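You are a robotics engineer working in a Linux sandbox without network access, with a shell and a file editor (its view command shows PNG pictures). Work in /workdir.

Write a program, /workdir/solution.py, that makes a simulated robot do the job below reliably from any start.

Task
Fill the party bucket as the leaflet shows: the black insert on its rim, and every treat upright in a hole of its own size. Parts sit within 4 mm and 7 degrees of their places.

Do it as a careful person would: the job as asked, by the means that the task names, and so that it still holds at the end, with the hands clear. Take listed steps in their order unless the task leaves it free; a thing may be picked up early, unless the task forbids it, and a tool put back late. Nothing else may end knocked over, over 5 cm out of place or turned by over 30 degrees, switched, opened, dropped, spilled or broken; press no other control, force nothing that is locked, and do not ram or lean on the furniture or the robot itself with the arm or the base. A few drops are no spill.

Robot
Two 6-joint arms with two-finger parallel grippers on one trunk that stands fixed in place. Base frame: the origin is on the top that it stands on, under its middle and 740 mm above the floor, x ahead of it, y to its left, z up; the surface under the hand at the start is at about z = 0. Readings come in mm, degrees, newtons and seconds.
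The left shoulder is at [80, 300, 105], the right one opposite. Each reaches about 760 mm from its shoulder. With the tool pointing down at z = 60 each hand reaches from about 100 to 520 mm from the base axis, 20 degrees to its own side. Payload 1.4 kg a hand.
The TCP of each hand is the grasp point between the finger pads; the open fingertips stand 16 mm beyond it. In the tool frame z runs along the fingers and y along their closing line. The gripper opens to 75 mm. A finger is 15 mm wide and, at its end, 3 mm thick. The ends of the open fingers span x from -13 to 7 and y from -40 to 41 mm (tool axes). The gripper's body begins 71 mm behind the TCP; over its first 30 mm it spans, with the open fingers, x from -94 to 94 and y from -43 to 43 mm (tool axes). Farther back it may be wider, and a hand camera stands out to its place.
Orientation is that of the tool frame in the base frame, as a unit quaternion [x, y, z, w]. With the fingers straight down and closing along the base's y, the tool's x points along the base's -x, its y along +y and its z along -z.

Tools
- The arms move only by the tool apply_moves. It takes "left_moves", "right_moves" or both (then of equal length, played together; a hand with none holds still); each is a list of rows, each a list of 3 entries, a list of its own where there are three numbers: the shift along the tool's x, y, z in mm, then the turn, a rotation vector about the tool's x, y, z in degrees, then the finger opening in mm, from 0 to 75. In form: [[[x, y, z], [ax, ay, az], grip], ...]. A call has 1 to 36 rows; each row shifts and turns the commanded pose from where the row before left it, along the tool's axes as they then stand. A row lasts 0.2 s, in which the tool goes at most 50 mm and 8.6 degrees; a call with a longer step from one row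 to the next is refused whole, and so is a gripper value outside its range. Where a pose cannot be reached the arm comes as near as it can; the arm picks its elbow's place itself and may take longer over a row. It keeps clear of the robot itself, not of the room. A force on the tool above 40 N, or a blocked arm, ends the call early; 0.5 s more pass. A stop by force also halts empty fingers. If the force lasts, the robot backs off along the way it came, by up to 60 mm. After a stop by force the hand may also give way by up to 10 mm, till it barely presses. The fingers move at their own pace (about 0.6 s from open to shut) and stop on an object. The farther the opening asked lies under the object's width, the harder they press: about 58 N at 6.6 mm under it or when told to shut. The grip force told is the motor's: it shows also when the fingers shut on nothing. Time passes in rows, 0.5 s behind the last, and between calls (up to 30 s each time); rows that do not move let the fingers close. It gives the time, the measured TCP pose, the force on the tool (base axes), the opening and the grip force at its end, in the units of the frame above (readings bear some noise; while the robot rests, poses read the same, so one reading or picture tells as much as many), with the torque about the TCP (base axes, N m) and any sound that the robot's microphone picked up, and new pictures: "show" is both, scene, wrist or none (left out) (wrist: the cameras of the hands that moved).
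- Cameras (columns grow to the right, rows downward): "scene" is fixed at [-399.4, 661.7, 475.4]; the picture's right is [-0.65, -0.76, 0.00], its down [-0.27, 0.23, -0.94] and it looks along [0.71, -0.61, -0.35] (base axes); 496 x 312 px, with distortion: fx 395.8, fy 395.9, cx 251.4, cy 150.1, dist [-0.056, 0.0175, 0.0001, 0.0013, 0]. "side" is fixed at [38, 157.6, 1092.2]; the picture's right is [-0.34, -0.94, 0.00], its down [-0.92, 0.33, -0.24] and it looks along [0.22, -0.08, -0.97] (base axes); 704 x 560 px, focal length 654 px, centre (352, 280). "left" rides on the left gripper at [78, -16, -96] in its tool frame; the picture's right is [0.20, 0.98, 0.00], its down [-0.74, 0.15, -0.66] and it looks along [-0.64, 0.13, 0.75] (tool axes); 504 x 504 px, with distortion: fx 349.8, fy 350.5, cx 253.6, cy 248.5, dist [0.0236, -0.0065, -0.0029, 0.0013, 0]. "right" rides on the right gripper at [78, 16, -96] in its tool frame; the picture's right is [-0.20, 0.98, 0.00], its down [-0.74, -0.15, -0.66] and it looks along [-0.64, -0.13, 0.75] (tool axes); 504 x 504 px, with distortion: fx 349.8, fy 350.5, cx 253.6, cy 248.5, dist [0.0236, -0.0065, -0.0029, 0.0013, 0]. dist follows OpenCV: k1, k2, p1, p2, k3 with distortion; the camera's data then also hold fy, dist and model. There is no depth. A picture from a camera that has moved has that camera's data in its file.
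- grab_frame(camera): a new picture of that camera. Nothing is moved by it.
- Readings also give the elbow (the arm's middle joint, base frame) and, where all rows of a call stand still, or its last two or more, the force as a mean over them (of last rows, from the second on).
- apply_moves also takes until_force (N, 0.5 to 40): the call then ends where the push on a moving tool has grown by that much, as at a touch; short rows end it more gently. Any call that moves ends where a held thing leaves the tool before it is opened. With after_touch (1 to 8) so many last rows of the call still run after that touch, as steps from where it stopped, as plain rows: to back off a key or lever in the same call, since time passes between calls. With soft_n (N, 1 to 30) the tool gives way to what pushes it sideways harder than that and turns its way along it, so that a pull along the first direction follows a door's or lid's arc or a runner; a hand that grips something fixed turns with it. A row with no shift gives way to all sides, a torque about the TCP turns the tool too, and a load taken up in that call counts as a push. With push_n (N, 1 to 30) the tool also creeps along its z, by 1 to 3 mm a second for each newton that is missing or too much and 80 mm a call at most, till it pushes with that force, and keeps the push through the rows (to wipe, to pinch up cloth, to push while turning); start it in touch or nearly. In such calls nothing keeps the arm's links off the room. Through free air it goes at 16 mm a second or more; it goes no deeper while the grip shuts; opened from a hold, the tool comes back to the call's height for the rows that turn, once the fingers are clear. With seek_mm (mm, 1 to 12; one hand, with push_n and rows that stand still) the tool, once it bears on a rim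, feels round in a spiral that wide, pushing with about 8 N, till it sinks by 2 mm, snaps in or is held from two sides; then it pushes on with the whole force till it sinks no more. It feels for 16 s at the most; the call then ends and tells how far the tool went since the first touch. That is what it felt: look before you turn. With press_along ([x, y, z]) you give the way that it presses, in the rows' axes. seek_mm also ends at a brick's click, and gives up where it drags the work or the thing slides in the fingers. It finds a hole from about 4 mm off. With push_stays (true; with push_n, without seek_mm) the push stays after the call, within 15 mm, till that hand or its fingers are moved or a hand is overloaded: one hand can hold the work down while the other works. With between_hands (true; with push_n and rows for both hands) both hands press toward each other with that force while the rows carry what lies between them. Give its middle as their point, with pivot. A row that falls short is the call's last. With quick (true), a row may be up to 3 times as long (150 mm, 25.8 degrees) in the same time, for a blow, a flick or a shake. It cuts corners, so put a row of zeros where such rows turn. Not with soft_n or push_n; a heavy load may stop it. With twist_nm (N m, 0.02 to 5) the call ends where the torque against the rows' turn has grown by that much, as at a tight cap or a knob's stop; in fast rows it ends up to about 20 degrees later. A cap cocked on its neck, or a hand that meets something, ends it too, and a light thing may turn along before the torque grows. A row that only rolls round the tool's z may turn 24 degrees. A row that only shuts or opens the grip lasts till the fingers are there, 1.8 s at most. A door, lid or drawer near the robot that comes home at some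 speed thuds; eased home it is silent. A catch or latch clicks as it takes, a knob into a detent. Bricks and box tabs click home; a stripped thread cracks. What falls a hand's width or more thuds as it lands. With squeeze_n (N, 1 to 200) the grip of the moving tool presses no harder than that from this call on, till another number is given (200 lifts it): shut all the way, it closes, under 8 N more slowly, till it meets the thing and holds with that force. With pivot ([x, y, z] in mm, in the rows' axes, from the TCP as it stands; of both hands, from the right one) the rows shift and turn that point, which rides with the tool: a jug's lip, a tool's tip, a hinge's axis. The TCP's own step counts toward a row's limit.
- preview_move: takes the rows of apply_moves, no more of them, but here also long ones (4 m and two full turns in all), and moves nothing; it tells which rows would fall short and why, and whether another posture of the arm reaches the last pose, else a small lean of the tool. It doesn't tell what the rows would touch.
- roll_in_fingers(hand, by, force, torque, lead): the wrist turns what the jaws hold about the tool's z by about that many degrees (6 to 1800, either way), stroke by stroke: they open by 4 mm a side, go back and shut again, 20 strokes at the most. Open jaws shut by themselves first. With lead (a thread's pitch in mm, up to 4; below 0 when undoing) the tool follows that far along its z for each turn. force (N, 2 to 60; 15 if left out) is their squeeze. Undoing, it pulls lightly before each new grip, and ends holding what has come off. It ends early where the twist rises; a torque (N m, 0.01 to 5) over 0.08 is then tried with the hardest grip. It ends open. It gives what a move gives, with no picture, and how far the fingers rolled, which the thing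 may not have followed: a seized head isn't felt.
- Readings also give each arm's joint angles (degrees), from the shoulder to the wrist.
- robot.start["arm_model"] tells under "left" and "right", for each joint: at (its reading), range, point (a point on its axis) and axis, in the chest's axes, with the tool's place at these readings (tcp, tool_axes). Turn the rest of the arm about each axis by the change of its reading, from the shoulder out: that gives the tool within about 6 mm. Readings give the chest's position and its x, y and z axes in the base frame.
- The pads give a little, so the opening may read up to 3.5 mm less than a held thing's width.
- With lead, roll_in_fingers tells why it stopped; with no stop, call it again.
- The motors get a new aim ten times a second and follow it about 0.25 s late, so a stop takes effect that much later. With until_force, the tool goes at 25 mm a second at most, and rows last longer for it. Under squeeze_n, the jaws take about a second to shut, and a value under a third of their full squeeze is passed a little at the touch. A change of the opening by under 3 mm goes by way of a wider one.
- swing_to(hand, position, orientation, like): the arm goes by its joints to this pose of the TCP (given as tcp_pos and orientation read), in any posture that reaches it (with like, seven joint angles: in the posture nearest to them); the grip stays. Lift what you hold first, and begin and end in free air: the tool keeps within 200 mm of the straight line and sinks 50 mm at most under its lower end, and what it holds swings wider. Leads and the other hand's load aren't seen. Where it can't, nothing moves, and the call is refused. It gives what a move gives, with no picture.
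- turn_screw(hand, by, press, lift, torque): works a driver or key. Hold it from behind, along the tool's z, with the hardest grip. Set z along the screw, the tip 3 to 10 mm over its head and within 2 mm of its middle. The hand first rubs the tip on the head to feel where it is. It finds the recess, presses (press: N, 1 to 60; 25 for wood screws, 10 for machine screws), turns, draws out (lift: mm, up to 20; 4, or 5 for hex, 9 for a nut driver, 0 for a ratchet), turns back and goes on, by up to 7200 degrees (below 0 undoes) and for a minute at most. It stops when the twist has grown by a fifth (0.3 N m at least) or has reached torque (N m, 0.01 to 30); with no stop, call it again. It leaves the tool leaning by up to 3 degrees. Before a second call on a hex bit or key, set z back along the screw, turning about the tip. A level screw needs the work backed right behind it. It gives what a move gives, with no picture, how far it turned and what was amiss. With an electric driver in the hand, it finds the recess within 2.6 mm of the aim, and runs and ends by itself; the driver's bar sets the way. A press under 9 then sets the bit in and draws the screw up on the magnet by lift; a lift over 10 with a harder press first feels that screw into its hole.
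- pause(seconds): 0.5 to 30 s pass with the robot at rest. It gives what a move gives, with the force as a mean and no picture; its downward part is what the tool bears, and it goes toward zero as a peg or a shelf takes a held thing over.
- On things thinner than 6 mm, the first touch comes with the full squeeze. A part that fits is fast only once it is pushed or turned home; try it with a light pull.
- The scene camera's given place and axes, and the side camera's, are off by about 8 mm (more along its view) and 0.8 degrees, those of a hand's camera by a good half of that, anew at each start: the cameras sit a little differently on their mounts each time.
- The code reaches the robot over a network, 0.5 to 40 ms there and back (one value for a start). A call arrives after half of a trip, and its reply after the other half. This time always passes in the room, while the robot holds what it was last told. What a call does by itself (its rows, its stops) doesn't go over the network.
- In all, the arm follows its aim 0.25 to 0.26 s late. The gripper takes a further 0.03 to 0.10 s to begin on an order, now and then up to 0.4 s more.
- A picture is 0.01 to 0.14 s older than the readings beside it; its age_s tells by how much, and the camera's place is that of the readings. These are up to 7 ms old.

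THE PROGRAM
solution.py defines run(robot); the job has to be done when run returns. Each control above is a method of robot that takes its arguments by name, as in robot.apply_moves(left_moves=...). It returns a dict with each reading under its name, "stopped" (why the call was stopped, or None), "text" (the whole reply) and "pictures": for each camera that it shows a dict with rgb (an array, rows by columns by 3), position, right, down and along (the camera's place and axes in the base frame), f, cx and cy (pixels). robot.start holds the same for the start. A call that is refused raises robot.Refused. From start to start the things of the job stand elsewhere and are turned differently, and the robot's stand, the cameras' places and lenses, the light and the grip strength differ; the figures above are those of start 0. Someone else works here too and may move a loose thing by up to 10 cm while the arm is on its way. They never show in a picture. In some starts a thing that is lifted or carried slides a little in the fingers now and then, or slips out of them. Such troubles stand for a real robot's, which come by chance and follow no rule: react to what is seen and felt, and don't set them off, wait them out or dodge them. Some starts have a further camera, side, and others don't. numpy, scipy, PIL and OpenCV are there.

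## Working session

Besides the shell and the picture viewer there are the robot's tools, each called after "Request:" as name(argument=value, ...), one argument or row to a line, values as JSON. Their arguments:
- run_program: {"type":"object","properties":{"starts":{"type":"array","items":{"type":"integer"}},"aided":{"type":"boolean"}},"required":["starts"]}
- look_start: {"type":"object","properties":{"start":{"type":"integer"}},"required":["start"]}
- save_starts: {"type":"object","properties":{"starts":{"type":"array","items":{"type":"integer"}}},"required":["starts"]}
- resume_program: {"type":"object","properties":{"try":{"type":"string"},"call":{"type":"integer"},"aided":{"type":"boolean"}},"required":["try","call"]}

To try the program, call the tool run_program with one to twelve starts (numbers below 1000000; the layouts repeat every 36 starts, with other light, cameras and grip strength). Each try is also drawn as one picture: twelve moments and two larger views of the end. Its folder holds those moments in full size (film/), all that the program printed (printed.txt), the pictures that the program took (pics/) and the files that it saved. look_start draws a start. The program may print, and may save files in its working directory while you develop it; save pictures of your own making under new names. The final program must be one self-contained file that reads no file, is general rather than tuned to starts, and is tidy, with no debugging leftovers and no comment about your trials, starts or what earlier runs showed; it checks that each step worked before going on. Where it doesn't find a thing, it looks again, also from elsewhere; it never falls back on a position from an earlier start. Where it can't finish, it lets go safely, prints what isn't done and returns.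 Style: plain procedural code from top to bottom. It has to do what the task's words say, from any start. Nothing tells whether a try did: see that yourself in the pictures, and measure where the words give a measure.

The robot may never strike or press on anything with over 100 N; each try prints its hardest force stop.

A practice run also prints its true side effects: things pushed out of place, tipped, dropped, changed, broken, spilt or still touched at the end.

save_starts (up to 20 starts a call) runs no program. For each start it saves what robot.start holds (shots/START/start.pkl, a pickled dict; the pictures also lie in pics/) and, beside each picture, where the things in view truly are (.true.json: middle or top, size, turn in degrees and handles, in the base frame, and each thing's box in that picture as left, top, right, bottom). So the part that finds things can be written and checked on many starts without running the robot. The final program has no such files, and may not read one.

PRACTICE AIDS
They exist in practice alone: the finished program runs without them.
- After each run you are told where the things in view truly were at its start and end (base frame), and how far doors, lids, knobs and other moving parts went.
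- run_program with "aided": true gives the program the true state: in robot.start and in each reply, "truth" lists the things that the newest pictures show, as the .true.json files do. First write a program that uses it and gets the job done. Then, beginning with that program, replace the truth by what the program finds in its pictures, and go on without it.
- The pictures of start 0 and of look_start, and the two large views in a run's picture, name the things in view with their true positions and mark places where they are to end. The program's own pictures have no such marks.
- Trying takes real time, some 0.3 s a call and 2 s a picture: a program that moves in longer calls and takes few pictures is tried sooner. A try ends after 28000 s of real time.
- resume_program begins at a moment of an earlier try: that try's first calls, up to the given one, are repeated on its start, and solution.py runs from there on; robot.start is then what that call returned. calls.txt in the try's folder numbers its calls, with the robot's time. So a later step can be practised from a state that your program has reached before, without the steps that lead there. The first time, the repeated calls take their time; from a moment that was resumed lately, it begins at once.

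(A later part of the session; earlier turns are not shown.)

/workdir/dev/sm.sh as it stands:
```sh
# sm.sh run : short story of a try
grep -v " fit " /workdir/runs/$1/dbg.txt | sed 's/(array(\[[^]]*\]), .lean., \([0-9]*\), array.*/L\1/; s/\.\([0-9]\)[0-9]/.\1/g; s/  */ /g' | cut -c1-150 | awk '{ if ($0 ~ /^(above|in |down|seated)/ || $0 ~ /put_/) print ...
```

```bash
cd /workdir/dev; for r in ../runs/018*; do echo; echo == $r; sh sm.sh $(basename $r); done
```

```text
== ../runs/018_start0

[2] t=3 search
[11] t=29 take left insert L25 | [25] t=46 put_insert left | above [-0.5 0.7 34.5] [ -0.2 -0.0 -37.5 ] | above [-0.1 0.1 28.2] [ -0.1 -0.0 -37.3] | in [-0.2 0.2 14.5] [ 0.4 0.2 -37.8] | down [ 0.2 -0.4 0.7] [ 0.2 -0.0 -37.8 ] | seated [ 0.5 -0.3 -1.0 -0.2 0.0 -0.0]
[43] t=69 take left lollipop1 L35 | [56] t=89 put_treat left insert 0 322.5 | above [-0.0 -0.5 25.3] | in [0.2 0.4 8.4] | down [-0.1 0.5 5.7]
[81] t=119 take left lollipop0 L30 | [95] t=138 put_treat left insert 1 240.0 | above [ 0.1 -0.3 25.8] | in [-0.8 0.3 11.2] | down [ 0.3 -0.8 4.9]
[116] t=167 take right lollipop3 L40 | [130] t=188 put_treat right insert 3 135.0 | above [-1.0 0.4 23.5] | in [ 0.1 -0.6 11.0] | down [ 0.1 -0.7 5.6]
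[155] t=219 take left lollipop2 L40 | [168] t=242 put_treat left insert 2 180.0 | above [ 0.4 0.3 26.5] | in [-0.3 0.6 10.3] | down [-0.2 -0.7 5.2]
[187] t=269 take left sweet tube2 L35 | [203] t=294 put_treat left insert 2 187.5 | above [ 0.3 0.2 24.2] | in [ 0.3 -0.5 11.9] | down [ 0.6 -0.3 7.0]
[222] t=321 take left sweet tube1 L30 | [236] t=342 put_treat left insert 1 307.5 | above [-0.2 0.2 25.2] | in [ 0.6 -0.8 10.7] | down [ 1.1 -0.3 4.9]
[256] t=373 take left sweet tube0 L30 | [271] t=395 put_treat left insert 0 0.0 | above [ 0.5 0.2 25.3] | in [ 0.2 0.1 12.9] | down [0.4 0.7 3.3]
[294] t=424 take right sweet tube3 L35 | [306] t=444 put_treat right insert 3 180.0 | above [ 0.0 0.2 25.9] | in [0.0 0.4 9.6] | down [ 0.2 -0.2 6.2]
[325] t=469 take right bubble tube0 L40 | [337] t=488 put_treat right insert 3 157.5 | above [-0.1 0.8 24.6] | in [-0.1 0.1 19.5]
the bubble tube didn't enter its hole | [355] t=512 put_treat right insert 3 165.0 | above [ 0.1 0.0 26.1] | in [-0.3 1.8 19.3 ]
the bubble tube didn't enter its hole | [370] t=535 put_treat right insert 2 195.0 | above [ 0.2 0.3 24.3] | in [0.1 0.1 8.5] | down [ 1.1 -0.2 4.2]
[396] t=570 take right bubble tube1 L40 | [409] t=590 put_treat right insert 3 165.0 | above [ 0.3 0.1 25.1] | in [-0.0 1.2 19.1]
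the bubble tube didn't enter its hole | [424] t=611 put_treat right insert 3 172.5 | above [-0.5 -0.1 26.1] | in [-0.6 -0.1 20.0]
the bubble tube didn't enter its hole | [440] t=635 put_treat right insert 3 172.5 | above [-0.1 -0.2 25.2] | in [-0.4 -0.4 20.3]
the bubble tube didn't enter its hole | [458] t=661 put_treat right insert 3 172.5 | above [-0.6 -0.9 22.0] | in [-1.1 -0.3 20.5]
the bubble tube didn't enter its hole | [478] t=688 put_treat right block 0 157.5
no free way for the right hand | [483] t=708 put_treat right block 0 157.5
no free way for the right hand
calls 486 t 724.7 real 706 cpu 136

== ../runs/018_start10

[2] t=3 search
[11] t=32 take left insert L25 | [24] t=50 put_insert left
the bucket isn't where it was
[31] t=63 search | [33] t=66 put_insert left | above [ 0.0 0.8 33.3 ] [ -0.0 0.2 -82.0] | above [ 0.1 -0.1 29.6] [ -0.0 -0.4 -82.5] | in [-0.1 -0.0 25.2] [ 0.0 -1.5 -82.5]
the insert didn't enter the bucket | [43] t=84 put_insert left | above [-0.8 0.1 33.8] [ 0.0 0.3 -82.2] | above [ 0.0 0.4 28.1] [ 0.3 0.1 -82.6] | in [ 0.8 0.1 25.2] [ 0.0 -1.2 -82.7 ]
the insert didn't enter the bucket | [54] t=101 put_insert left | above [-0.4 -0.0 32.4] [ 0.1 0.3 -82.3] | above [ 0.1 0.5 28.2] [ -0.1 -0.2 -82.4] | in [ 0.6 -1.3 25.3 ] [ -0.2 -1.7 -82.5]
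the insert didn't enter the bucket | [65] t=117 put_insert left | above [-0.4 -0.4 34.9] [ 0.1 0.3 -82.6 ] | above [-0. 0.4 28.4] [ 0.1 -0.2 -82.4] | in [ 0.2 0.7 25.2] [ -0.0 -1.4 -82.3]
the insert didn't enter the bucket | [76] t=134 put_insert left | above [-0.6 0.1 34.6] [ -0.0 -0.3 -82.4] | above [-0.5 0.2 29.5] [ -0.0 -0.0 -82.6] | in [ 0.2 -0.0 24.8 ] [ -0.1 -1.2 -82.7]
the insert didn't enter the bucket | [87] t=150 put_insert left | above [ 0.6 -0.8 33.9] [ -0.0 -0.5 -82.1] | above [ 0.0 -0.2 29.9 ] [ -0.0 -0.2 -82.7] | in [-0.3 0.9 25.1 ] [ 0.0 -1.2 -82.5]
the insert didn't enter the bucket | [98] t=167 put_insert left | above [-0.3 -0.7 34.8] [ -0.1 0.3 -82.3] | above [-0.4 0.0 28.2] [ -0.1 -0.2 -82.5] | in [-0.3 -0.7 25.2] [ -0.0 -1.3 -82.7]
the insert didn't enter the bucket
calls 111 t 190.4 real 174 cpu 30

== ../runs/018_start17

[2] t=3 search
[21] t=57 take right insert L25 | [36] t=74 put_insert right | above [ 0.5 0.1 34.2] [ 0.2 -0.1 15.0] | above [-0.0 0.2 28.5] [ 0.0 0.1 14.7] | in [ 0.3 0.4 15.9 ] [-0.0 0.1 15.3] | down [0.1 0.5 0.8] [-0.0 -0.0 13.9] | seated [ 0.0 -0.0 -0.0 -0.1 0.0 -0.0]
[52] t=95 take right lollipop1 L35 | [65] t=115 put_treat right insert 2 150.0 | above [-0.3 0.1 24.8] | in [-1.9 0.2 13.6] | down [-2. 0.1 2.8]
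[85] t=143 take right lollipop2 L35 | [98] t=163 put_treat right insert 3 52.5 | above [-0.6 -0. 25.3] | in [ 0.0 1.2 11.3] | down [ 0.4 -0.3 4.6]
[120] t=196 take right lollipop3 L35 | [133] t=216 put_treat right insert 1 232.5 | above [-0.3 0.1 24.7] | in [-3.3 -6.5 22.8]
the lollipop didn't enter its hole | [149] t=244 put_treat right insert 0 307.5 | above [-0.4 0.1 26.5] | in [ 1.4 0.0 12.4] | down [ 1.2 -0.0 3.0]
[168] t=273 take right lollipop0 L40 | [180] t=293 put_treat right insert 1 225.0 | above [ 0.1 -0.1 24.8] | in [-0.6 -0.7 11.6] | down [ 1.3 -0.2 3.5]
[201] t=326 take right sweet tube1 L30 | [214] t=348 put_treat right insert 2 202.5 | above [-0.3 -0.4 26.2] | in [-0.4 -0.3 11.8] | down [1.0 0.6 3.6]
[233] t=378 take right sweet tube0 L30 | [246] t=399 put_treat right insert 3 112.5 | above [-0.4 -0.0 25.8] | in [-0.3 0.4 11.4] | down [-0. -0.7 4.1]
[267] t=432 take right sweet tube2 L30 | [280] t=454 put_treat right insert 1 315.0 | above [ 0.3 0.3 25.1] | in [ 0.7 -1.0 11.9] | down [-0.6 0.4 3.6]
[301] t=485 take right sweet tube3 L25 | [315] t=507 put_treat right insert 0 0.0 | above [-0.6 -0.1 25.7] | in [ 1.2 -0.6 11.6] | down [-1.0 -0.3 4.6]
[336] t=539 take right bubble tube3 L35 | [350] t=561 put_treat right insert 2 172.5 | above [ 0.5 0.2 24.8] | in [-1.8 -0.3 14.8] | down [0.0 1.0 4.3]
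[372] t=591 take right bubble tube2 L30 | [384] t=612 put_treat right insert 1 270.0 | above [-0.2 -0.3 25.5 ] | in [ 1.2 -1.0 12.5] | down [0. 1.7 3.7]
[408] t=645 take right bubble tube0 L24 | [420] t=665 put_treat right insert 0 7.5 | above [ 0.1 -0.3 26.3] | in [ 1.8 0.3 11.1] | down [ 0.5 -0.2 4.3]
[441] t=695 take right bubble tube1 L29 | [453] t=716 put_treat right block 3 45.0
no free way for the right hand | [457] t=730 put_treat right block 3 45.0
no free way for the right hand | [460] t=739 put_treat right block 3 45.0
no free way for the right hand | [463] t=752 put_treat right block 3 45.0
no free way for the right hand | [466] t=762 put_treat right block 3 45.0
no free way for the right hand | [469] t=773 put_treat right block 3 45.0
no free way for the right hand | [472] t=784 put_treat right block 3 45.0
no free way for the right hand
calls 476 t 798.9 real 812 cpu 202

== ../runs/018_start5

[2] t=4 search
[11] t=29 take left insert L25 | [24] t=46 put_insert left | above [ 0.6 -0.6 33.6] [ 0.2 0.0 -52.5] | above [ 0.2 -0.2 28.8] [ -0.2 -0.1 -52.5] | in [ 0.4 0.4 17.1] [ 0.1 -0.2 -52.4] | down [0.9 0.4 2.1] [ 0.2 0.0 -52.6] | seated [-1.5 2. 0.8 -0.3 0.0 0.0]
[40] t=68 take left lollipop2 L35 | [55] t=91 put_treat left insert 1 240.0 | above [-0.4 0.0 25.4 ] | in [ 0.6 0.3 11.3] | down [1.1 0.4 4.6]
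[77] t=119 take left lollipop0 L35 | [90] t=139 put_treat left insert 0 330.0 | above [-0.0 -0.1 25.4 ] | in [-0.7 -0.3 11.6 ] | down [-0.4 1.0 4.6]
[112] t=172 take right lollipop3 L35 | [125] t=194 put_treat right insert 3 157.5 | above [ 0. -0.2 24.5] | in [-0.7 -0.2 15.2] | down [1.2 0.0 3.4]
[148] t=222 take left lollipop1 L35 | [160] t=242 put_treat left insert 2 142.5 | above [ 0.2 0.3 25.3 ] | in [-0.0 0.5 12.1 ] | down [-0.1 -0.4 5.2]
[181] t=269 take left sweet tube0 L30 | [195] t=290 put_treat left insert 2 195.0 | above [-0.5 0.1 25.2] | in [-0.7 0.8 11.4] | down [ 0.2 -0.8 5.0]
[214] t=316 take left sweet tube2 L30 | [229] t=339 put_treat left insert 1 307.5 | above [-0.3 0.1 25.8] | in [ 0.4 -0.0 11.3] | down [-0.1 0.2 4.7]
[248] t=366 take left sweet tube3 L35 | [262] t=388 put_treat left insert 3 120.0 | above [-0.0 -0.4 25.5] | in [-0.1 0.1 11.7] | down [ 0.5 -1.3 4.8]
[280] t=415 take left sweet tube1 L25 | [294] t=436 put_treat left insert 0 352.5 | above [-0.3 0.1 25.8] | in [ 0.9 0.3 11.0] | down [-0.6 -0.6 5.4]
[317] t=464 take right bubble tube0 L36 | [331] t=489 put_treat right insert 3 172.5 | above [ 0.4 0.2 25.7] | in [-1.5 -0.7 12.9] | down [0.7 0.3 4.4]
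[351] t=516 take left bubble tube2 L35 | [366] t=540 put_treat left insert 1 202.5 | above [ 0.4 -0.0 26.3] | in [-1.2 0. 10.8] | down [0.8 0.6 5.5]
[386] t=574 take left bubble tube3 L40 | [402] t=599 put_treat left insert 2 172.5 | above [ 0.4 -0.2 26.3] | in [-0.0 0.3 11.5] | down [ 0.7 -0.1 4.4]
[420] t=626 take left bubble tube1 L25 | [433] t=647 put_treat left block 2 15.0
no free way for the left hand | [436] t=662 put_treat left block 2 15.0
no free way for the left hand | [440] t=675 put_treat left block 2 15.0
no free way for the left hand | [444] t=688 put_treat left block 2 15.0
no free way for the left hand | [448] t=702 put_treat left block 2 15.0
no free way for the left hand | [452] t=713 put_treat left block 2 15.0
no free way for the left hand | [456] t=725 put_treat left block 2 15.0
no free way for the left hand | [460] t=739 put_treat left block 2 15.0
no free way for the left hand
calls 465 t 759.5 real 775 cpu 185
```

```bash
cd /workdir && wc -l src/*.py && cat src/a_head.py src/b_shapes.py
```

```text
  103 src/a_head.py
  102 src/b_shapes.py
  360 src/c_filter.py
  135 src/d_search.py
  227 src/e_motion.py
   79 src/f_look.py
  100 src/g_plan.py
  185 src/h_task.py
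 1291 total
"""Fill the party bucket: the insert on its rim, then lollipops, sweet tubes and bubble tubes.

Everything is found with the hand cameras. The outlines of simple shapes are fitted to the pictures,
and one Kalman filter keeps the poses of the things together with the errors of both arms.
Lengths are in mm, angles in degrees, poses are 4 x 4 matrices.
"""
import heapq
import itertools
from collections import Counter
from types import SimpleNamespace

import cv2
import numpy as np
from numpy.lib.stride_tricks import sliding_window_view
from scipy.spatial.transform import Rotation

inv = np.linalg.inv
norm = np.linalg.norm


# ---------------------------------------------------------------- poses and arms

BASES = {"left": np.array([60.0, 300.0, 0.0]), "right": np.array([60.0, -300.0, 0.0])}
# Each joint: its offset from the joint before, its axis, and its angle at a reading of zero.
JOINTS = [((0, 0, 0), (0, 0, 1), 0), ((20, 0, 105), (0, 1, 0), 0), ((0, 0, 264), (0, 1, 0), -90),
          ((245, 0, 60), (0, 1, 0), -90), ((0, 0, -74), (1, 0, 0), 0), ((0, 0, 0), (0, 0, 1), 0)]
JOINT_RANGE = np.array([[-148, -44, 22, -88, -88, -118], [148, 118, 175, 88, 88, 118]])
WRIST = np.array([-44.0, 0.0, -166.3])  # the wrist's centre in the tool frame


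def frame(position=(0, 0, 0), turn=(0, 0, 0)):
    """Poses from positions and rotation vectors; either may be a stack."""
    position, turn = np.broadcast_arrays(np.asarray(position, float), np.asarray(turn, float))
    pose = np.zeros(position.shape[:-1] + (4, 4))
    pose[..., :3, :3] = Rotation.from_rotvec(np.radians(turn).reshape(-1, 3)).as_matrix().reshape(turn.shape + (3,))
    pose[..., :3, 3] = position
    pose[..., 3, 3] = 1
    return pose


def turn_of(pose):
    flat = Rotation.from_matrix(pose[..., :3, :3].reshape(-1, 3, 3)).as_rotvec()
    return np.degrees(flat).reshape(pose.shape[:-2] + (3,))


def spin(angle, axis=(0, 0, 1)):
    return frame(turn=np.multiply.outer(angle, axis))


def raised(pose, height):
    return frame(np.multiply.outer(height, (0, 0, 1))) @ pose


def moved(pose, points):
    return points @ pose[..., :3, :3].swapaxes(-1, -2) + pose[..., None, :3, 3]


def leaning(lean):
    """The tool pointing down and leaning towards +x, with its camera on the underside."""
    return spin(180 - np.asarray(lean, float), (0, 1, 0))


def arm_frames(side, joints):
    """The frames of the six joints and, last, of the tool."""
    frames = [frame(BASES[side])]
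    for k, (offset, axis, zero) in enumerate(JOINTS):
        frames.append(frames[-1] @ frame(offset, np.multiply.outer(joints[..., k] + zero, axis)))
    return frames[1:] + [frames[-1] @ frame(WRIST, (0, 180, 0))]


def arm_joints(side, tool):
    """The joint angles for tool poses; beyond the arm's length the elbow leaves its range."""
    wrist = moved(tool, WRIST[None])[..., 0, :] - BASES[side]
    x, y, z = (tool[..., :3, k] for k in range(3))
    base = np.arctan2(wrist[..., 1], wrist[..., 0])
    cos, sin = np.cos(base), np.sin(base)
    sway = np.arcsin(np.clip(z[..., 1] * cos - z[..., 0] * sin, -1, 1))
    pitch = np.arctan2(z[..., 0] * cos + z[..., 1] * sin, -z[..., 2])
    ahead = np.stack([np.cos(pitch) * cos, np.cos(pitch) * sin, np.sin(pitch)], -1)
    roll = np.arctan2(-(ahead * y).sum(-1), -(ahead * x).sum(-1))
    out = np.hypot(wrist[..., 0], wrist[..., 1]) - 20 - 74 * np.sin(pitch)
    up = wrist[..., 2] - 105 + 74 * np.cos(pitch)
    upper, fore = 264, np.hypot(245, 60)
    bend = np.arccos(np.clip((out**2 + up**2 - upper**2 - fore**2) / (2 * upper * fore), -1, 1))
    shoulder = np.arctan2(out, up) - np.arctan2(fore * np.sin(bend), upper + fore * np.cos(bend))
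    elbow = bend + np.arctan2(60, 245)
    return np.degrees(np.stack([base, shoulder, elbow, np.pi - pitch - shoulder - elbow, sway, roll], -1))


def apart(one, other):
    """Distance and angle between poses."""
    step = inv(one) @ other
    return norm(step[..., :3, 3], axis=-1), norm(turn_of(step), axis=-1)


def sweep(side, start, end, shift, turn):
    """The tool poses while the joints turn evenly from start to end, at most this shift and turn apart."""
    tools = arm_frames(side, np.linspace(start, end, 9))[-1]
    distances, angles = apart(tools[:-1], tools[1:])
    count = 2 + int(8 * max(distances.max() / shift, angles.max() / turn))
    return arm_frames(side, np.linspace(start, end, count))[-1]


# ---------------------------------------------------------------- shapes

# A colour is told by a mix of the logarithms of red, green and blue that is higher on it than around it.
# Pale parts are told by differing from what is beside them, a stick by differing from both its sides,
# and the bucket's white trim only where the bucket lies behind it.
COLOURS = {"dark": (-0.33, -0.33, -0.33), "red": (1.2, -1.2, 0), "orange": (0.8, -0.3, -0.5), "yellow": (0.4, 0.4, -0.8),
           "purple": (0.3, -1, 0.7), "green": (-0.6, 1.2, -0.6), "trim": (-0.5, 0.5, 0.5),
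           "pale": (0, 0, 0), "stick": (0, 0, 0)}
BUCKET_RADIUS, BUCKET_HEIGHT = 87.0, 144.0
INSERT_RADIUS, INSERT_HEIGHT, KNOB_RADIUS = 89.0, 49.0, 10.0
PLATE_TOP, PLUG_HEIGHT, HOLE_FLOOR, CHAMFER = 27.5, 24.5, 5.0, 2.0
STICK_RADIUS = 1.85
BLOCK_SIZE, BLOCK_FLOOR = np.array([220.0, 175.0, 26.0]), 5.0

# The treats in the leaflet's order. ring, angle, bore: their holes in the insert; row: their row in the block.
TREATS = {
    "lollipop": SimpleNamespace(ring=29.0, angle=45, bore=2.5, row=64.0),
    "sweet tube": SimpleNamespace(ring=60.0, angle=0, bore=12.75, row=0.0),
    "bubble tube": SimpleNamespace(ring=62.0, angle=45, bore=8.75, row=-64.0),
}
# The height at which a thing is gripped, and its width there.
GRIP_HEIGHT = {"insert": 44.0, "lollipop": 86.4, "sweet tube": 73.0, "bubble tube": 69.0}
GRIP_WIDTH = {"insert": 20.0, "lollipop": 26.5, "sweet tube": 25.0, "bubble tube": 17.0}
GRIP_POINT = np.array([-2.0, 0.0, 4.0])  # where that lies in the tool frame
INSERT_HOLES = {kind: [spin(treat.angle + 90 * k) @ frame((treat.ring, 0, HOLE_FLOOR)) for k in range(4)]
                for kind, treat in TREATS.items()}
BLOCK_HOLES = {kind: [frame((58 * (k - 1.5), treat.row, BLOCK_FLOOR)) for k in range(4)]
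               for kind, treat in TREATS.items()}


def circle(radius, height, centre=(0, 0), count=48):
    angle = np.linspace(0, 2 * np.pi, count, endpoint=False)
    return np.column_stack([centre[0] + radius * np.cos(angle), centre[1] + radius * np.sin(angle),
                            np.full(count, height)])


def convex(colour, points, cone=None, mouth=None):
    """A convex part. Its outline is looked for if it has a colour; its cone hides what lies behind it."""
    return SimpleNamespace(colour=colour, points=np.array(points, float), cone=cone, mouth=mouth)


def lathe(colour, profile, centre=(0, 0)):
    """A part turned about the z axis, from (radius, height) pairs going up."""
    count = 120 if profile[0][0] > 40 else 36
    points = np.vstack([circle(radius, height, centre, count) for radius, height in profile])
    wide = [(radius, height) for radius, height in profile if radius > 0.75 * max(profile)[0]]
    return convex(colour, points, (*centre, *wide[0], *wide[-1]))


def hole(kind, place):
    bore, centre = TREATS[kind].bore, place[:2, 3]
    return convex("dark", circle(bore, PLATE_TOP - CHAMFER, centre), mouth=circle(bore + CHAMFER, PLATE_TOP, centre))


def box(low, high, counts=(2, 2, 2)):
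    return np.stack(np.meshgrid(*map(np.linspace, low, high, counts)), -1).reshape(-1, 3)


SHAPES = {
    "bucket": [lathe("trim", [(86, 140.4), (BUCKET_RADIUS, 142), (86, BUCKET_HEIGHT)]), lathe("red", [(71.9, 29), (84, 141)]),
               lathe(None, [(68.3, 0), (71.7, 28.5)])],
    "insert": [lathe("dark", [(78, 0), (81, PLUG_HEIGHT)]),
               lathe("dark", [(INSERT_RADIUS, PLUG_HEIGHT), (INSERT_RADIUS, PLATE_TOP)]),
               lathe(None, [(KNOB_RADIUS, PLATE_TOP), (KNOB_RADIUS, INSERT_HEIGHT)])]
              + [hole(kind, place) for kind in TREATS for place in INSERT_HOLES[kind]],
    "block": [convex("red", box(BLOCK_SIZE * (-0.5, -0.5, 0), BLOCK_SIZE * (0.5, 0.5, 1)))]
             + [lathe(None, [(20, 0), (20, BLOCK_SIZE[2])], place[:2, 3]) for kind in TREATS for place in BLOCK_HOLES[kind]],
    "lollipop": [lathe("stick", [(STICK_RADIUS, 0.5), (STICK_RADIUS, 76)]), lathe("pale", [(1.6, 0), (STICK_RADIUS, 0.5)]),
                 lathe("orange", [(13.1 * np.cos(a) ** 0.73, 86.4 + 11.5 * np.sign(a) * np.abs(np.sin(a)) ** 0.73)
                                  for a in np.radians(np.arange(-84, 85, 12))])],
    "sweet tube": [lathe("purple", [(12, 0), (12, 67.3)]), lathe("yellow", [(12.5, 67.3), (12.5, 78), (11.5, 79)])],
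    "bubble tube": [lathe("green", [(8, 0), (8, 62.8)]), lathe("pale", [(8.5, 62.8), (8.5, 74), (7.5, 75)])],
}

# For keeping clear: half lengths in x and y, radius, bottom, top, and the rounding of the edges.
SOLIDS = {
    "bucket": [(0, 0, BUCKET_RADIUS, 0, BUCKET_HEIGHT, 0)],
    "insert": [(0, 0, INSERT_RADIUS, 0, PLATE_TOP, 0), (0, 0, KNOB_RADIUS, 0, INSERT_HEIGHT, 0)],
    "block": [(*BLOCK_SIZE[:2] / 2, 0, 0, BLOCK_SIZE[2], 0)],
    "lollipop": [(0, 0, 13.5, 0, 99, 9)],
    "sweet tube": [(0, 0, 12.5, 0, 79, 1)],
    "bubble tube": [(0, 0, 8.5, 0, 75, 1)],
}

# The edge of the +y finger as its hand's camera sees it, with the gripper shut.
FINGER_EDGE = np.array([[-47.35, 2.07, -30.72], [-7.12, -0.18, 14.27], [5.88, 0.44, 16.45], [5.58, 2.89, 14.67],
                        [5.74, 7.55, -11.82], [5.64, 22.97, -48.51]])


def gripper_pieces(side, gap):
    """Points over the convex pieces of a hand, in its tool frame: two fingers, the body, the rest."""
    finger = []
    for z in (16, 11, 6, 1, -4, -9, -14, -20, -27, -35, -45, -56):
        back, thick = -7 - 0.89 * (16 - z), np.interp(z, [-56, -12, 16], [27, 7.6, 3])
        finger.append(box((back, gap / 2, z), (6, gap / 2 + thick, z), (2 + int((6 - back) / 16), 2, 1)))
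    finger, half = np.vstack(finger), max(43, gap / 2 + 28)
    camera = np.array([86, -17 if side == "left" else 17, -105])
    rest = [box(camera - 15, camera + 15, (3, 3, 3)), box((10, 0, -112), (50, 0, -112), (3, 1, 1)),
            circle(40, -150, WRIST, 8), circle(40, -200, WRIST, 8)]
    return [finger, finger * (1, -1, 1), box((-94, -half, -85), (6, half, -54), (5, 5, 2)), np.vstack(rest)]
```

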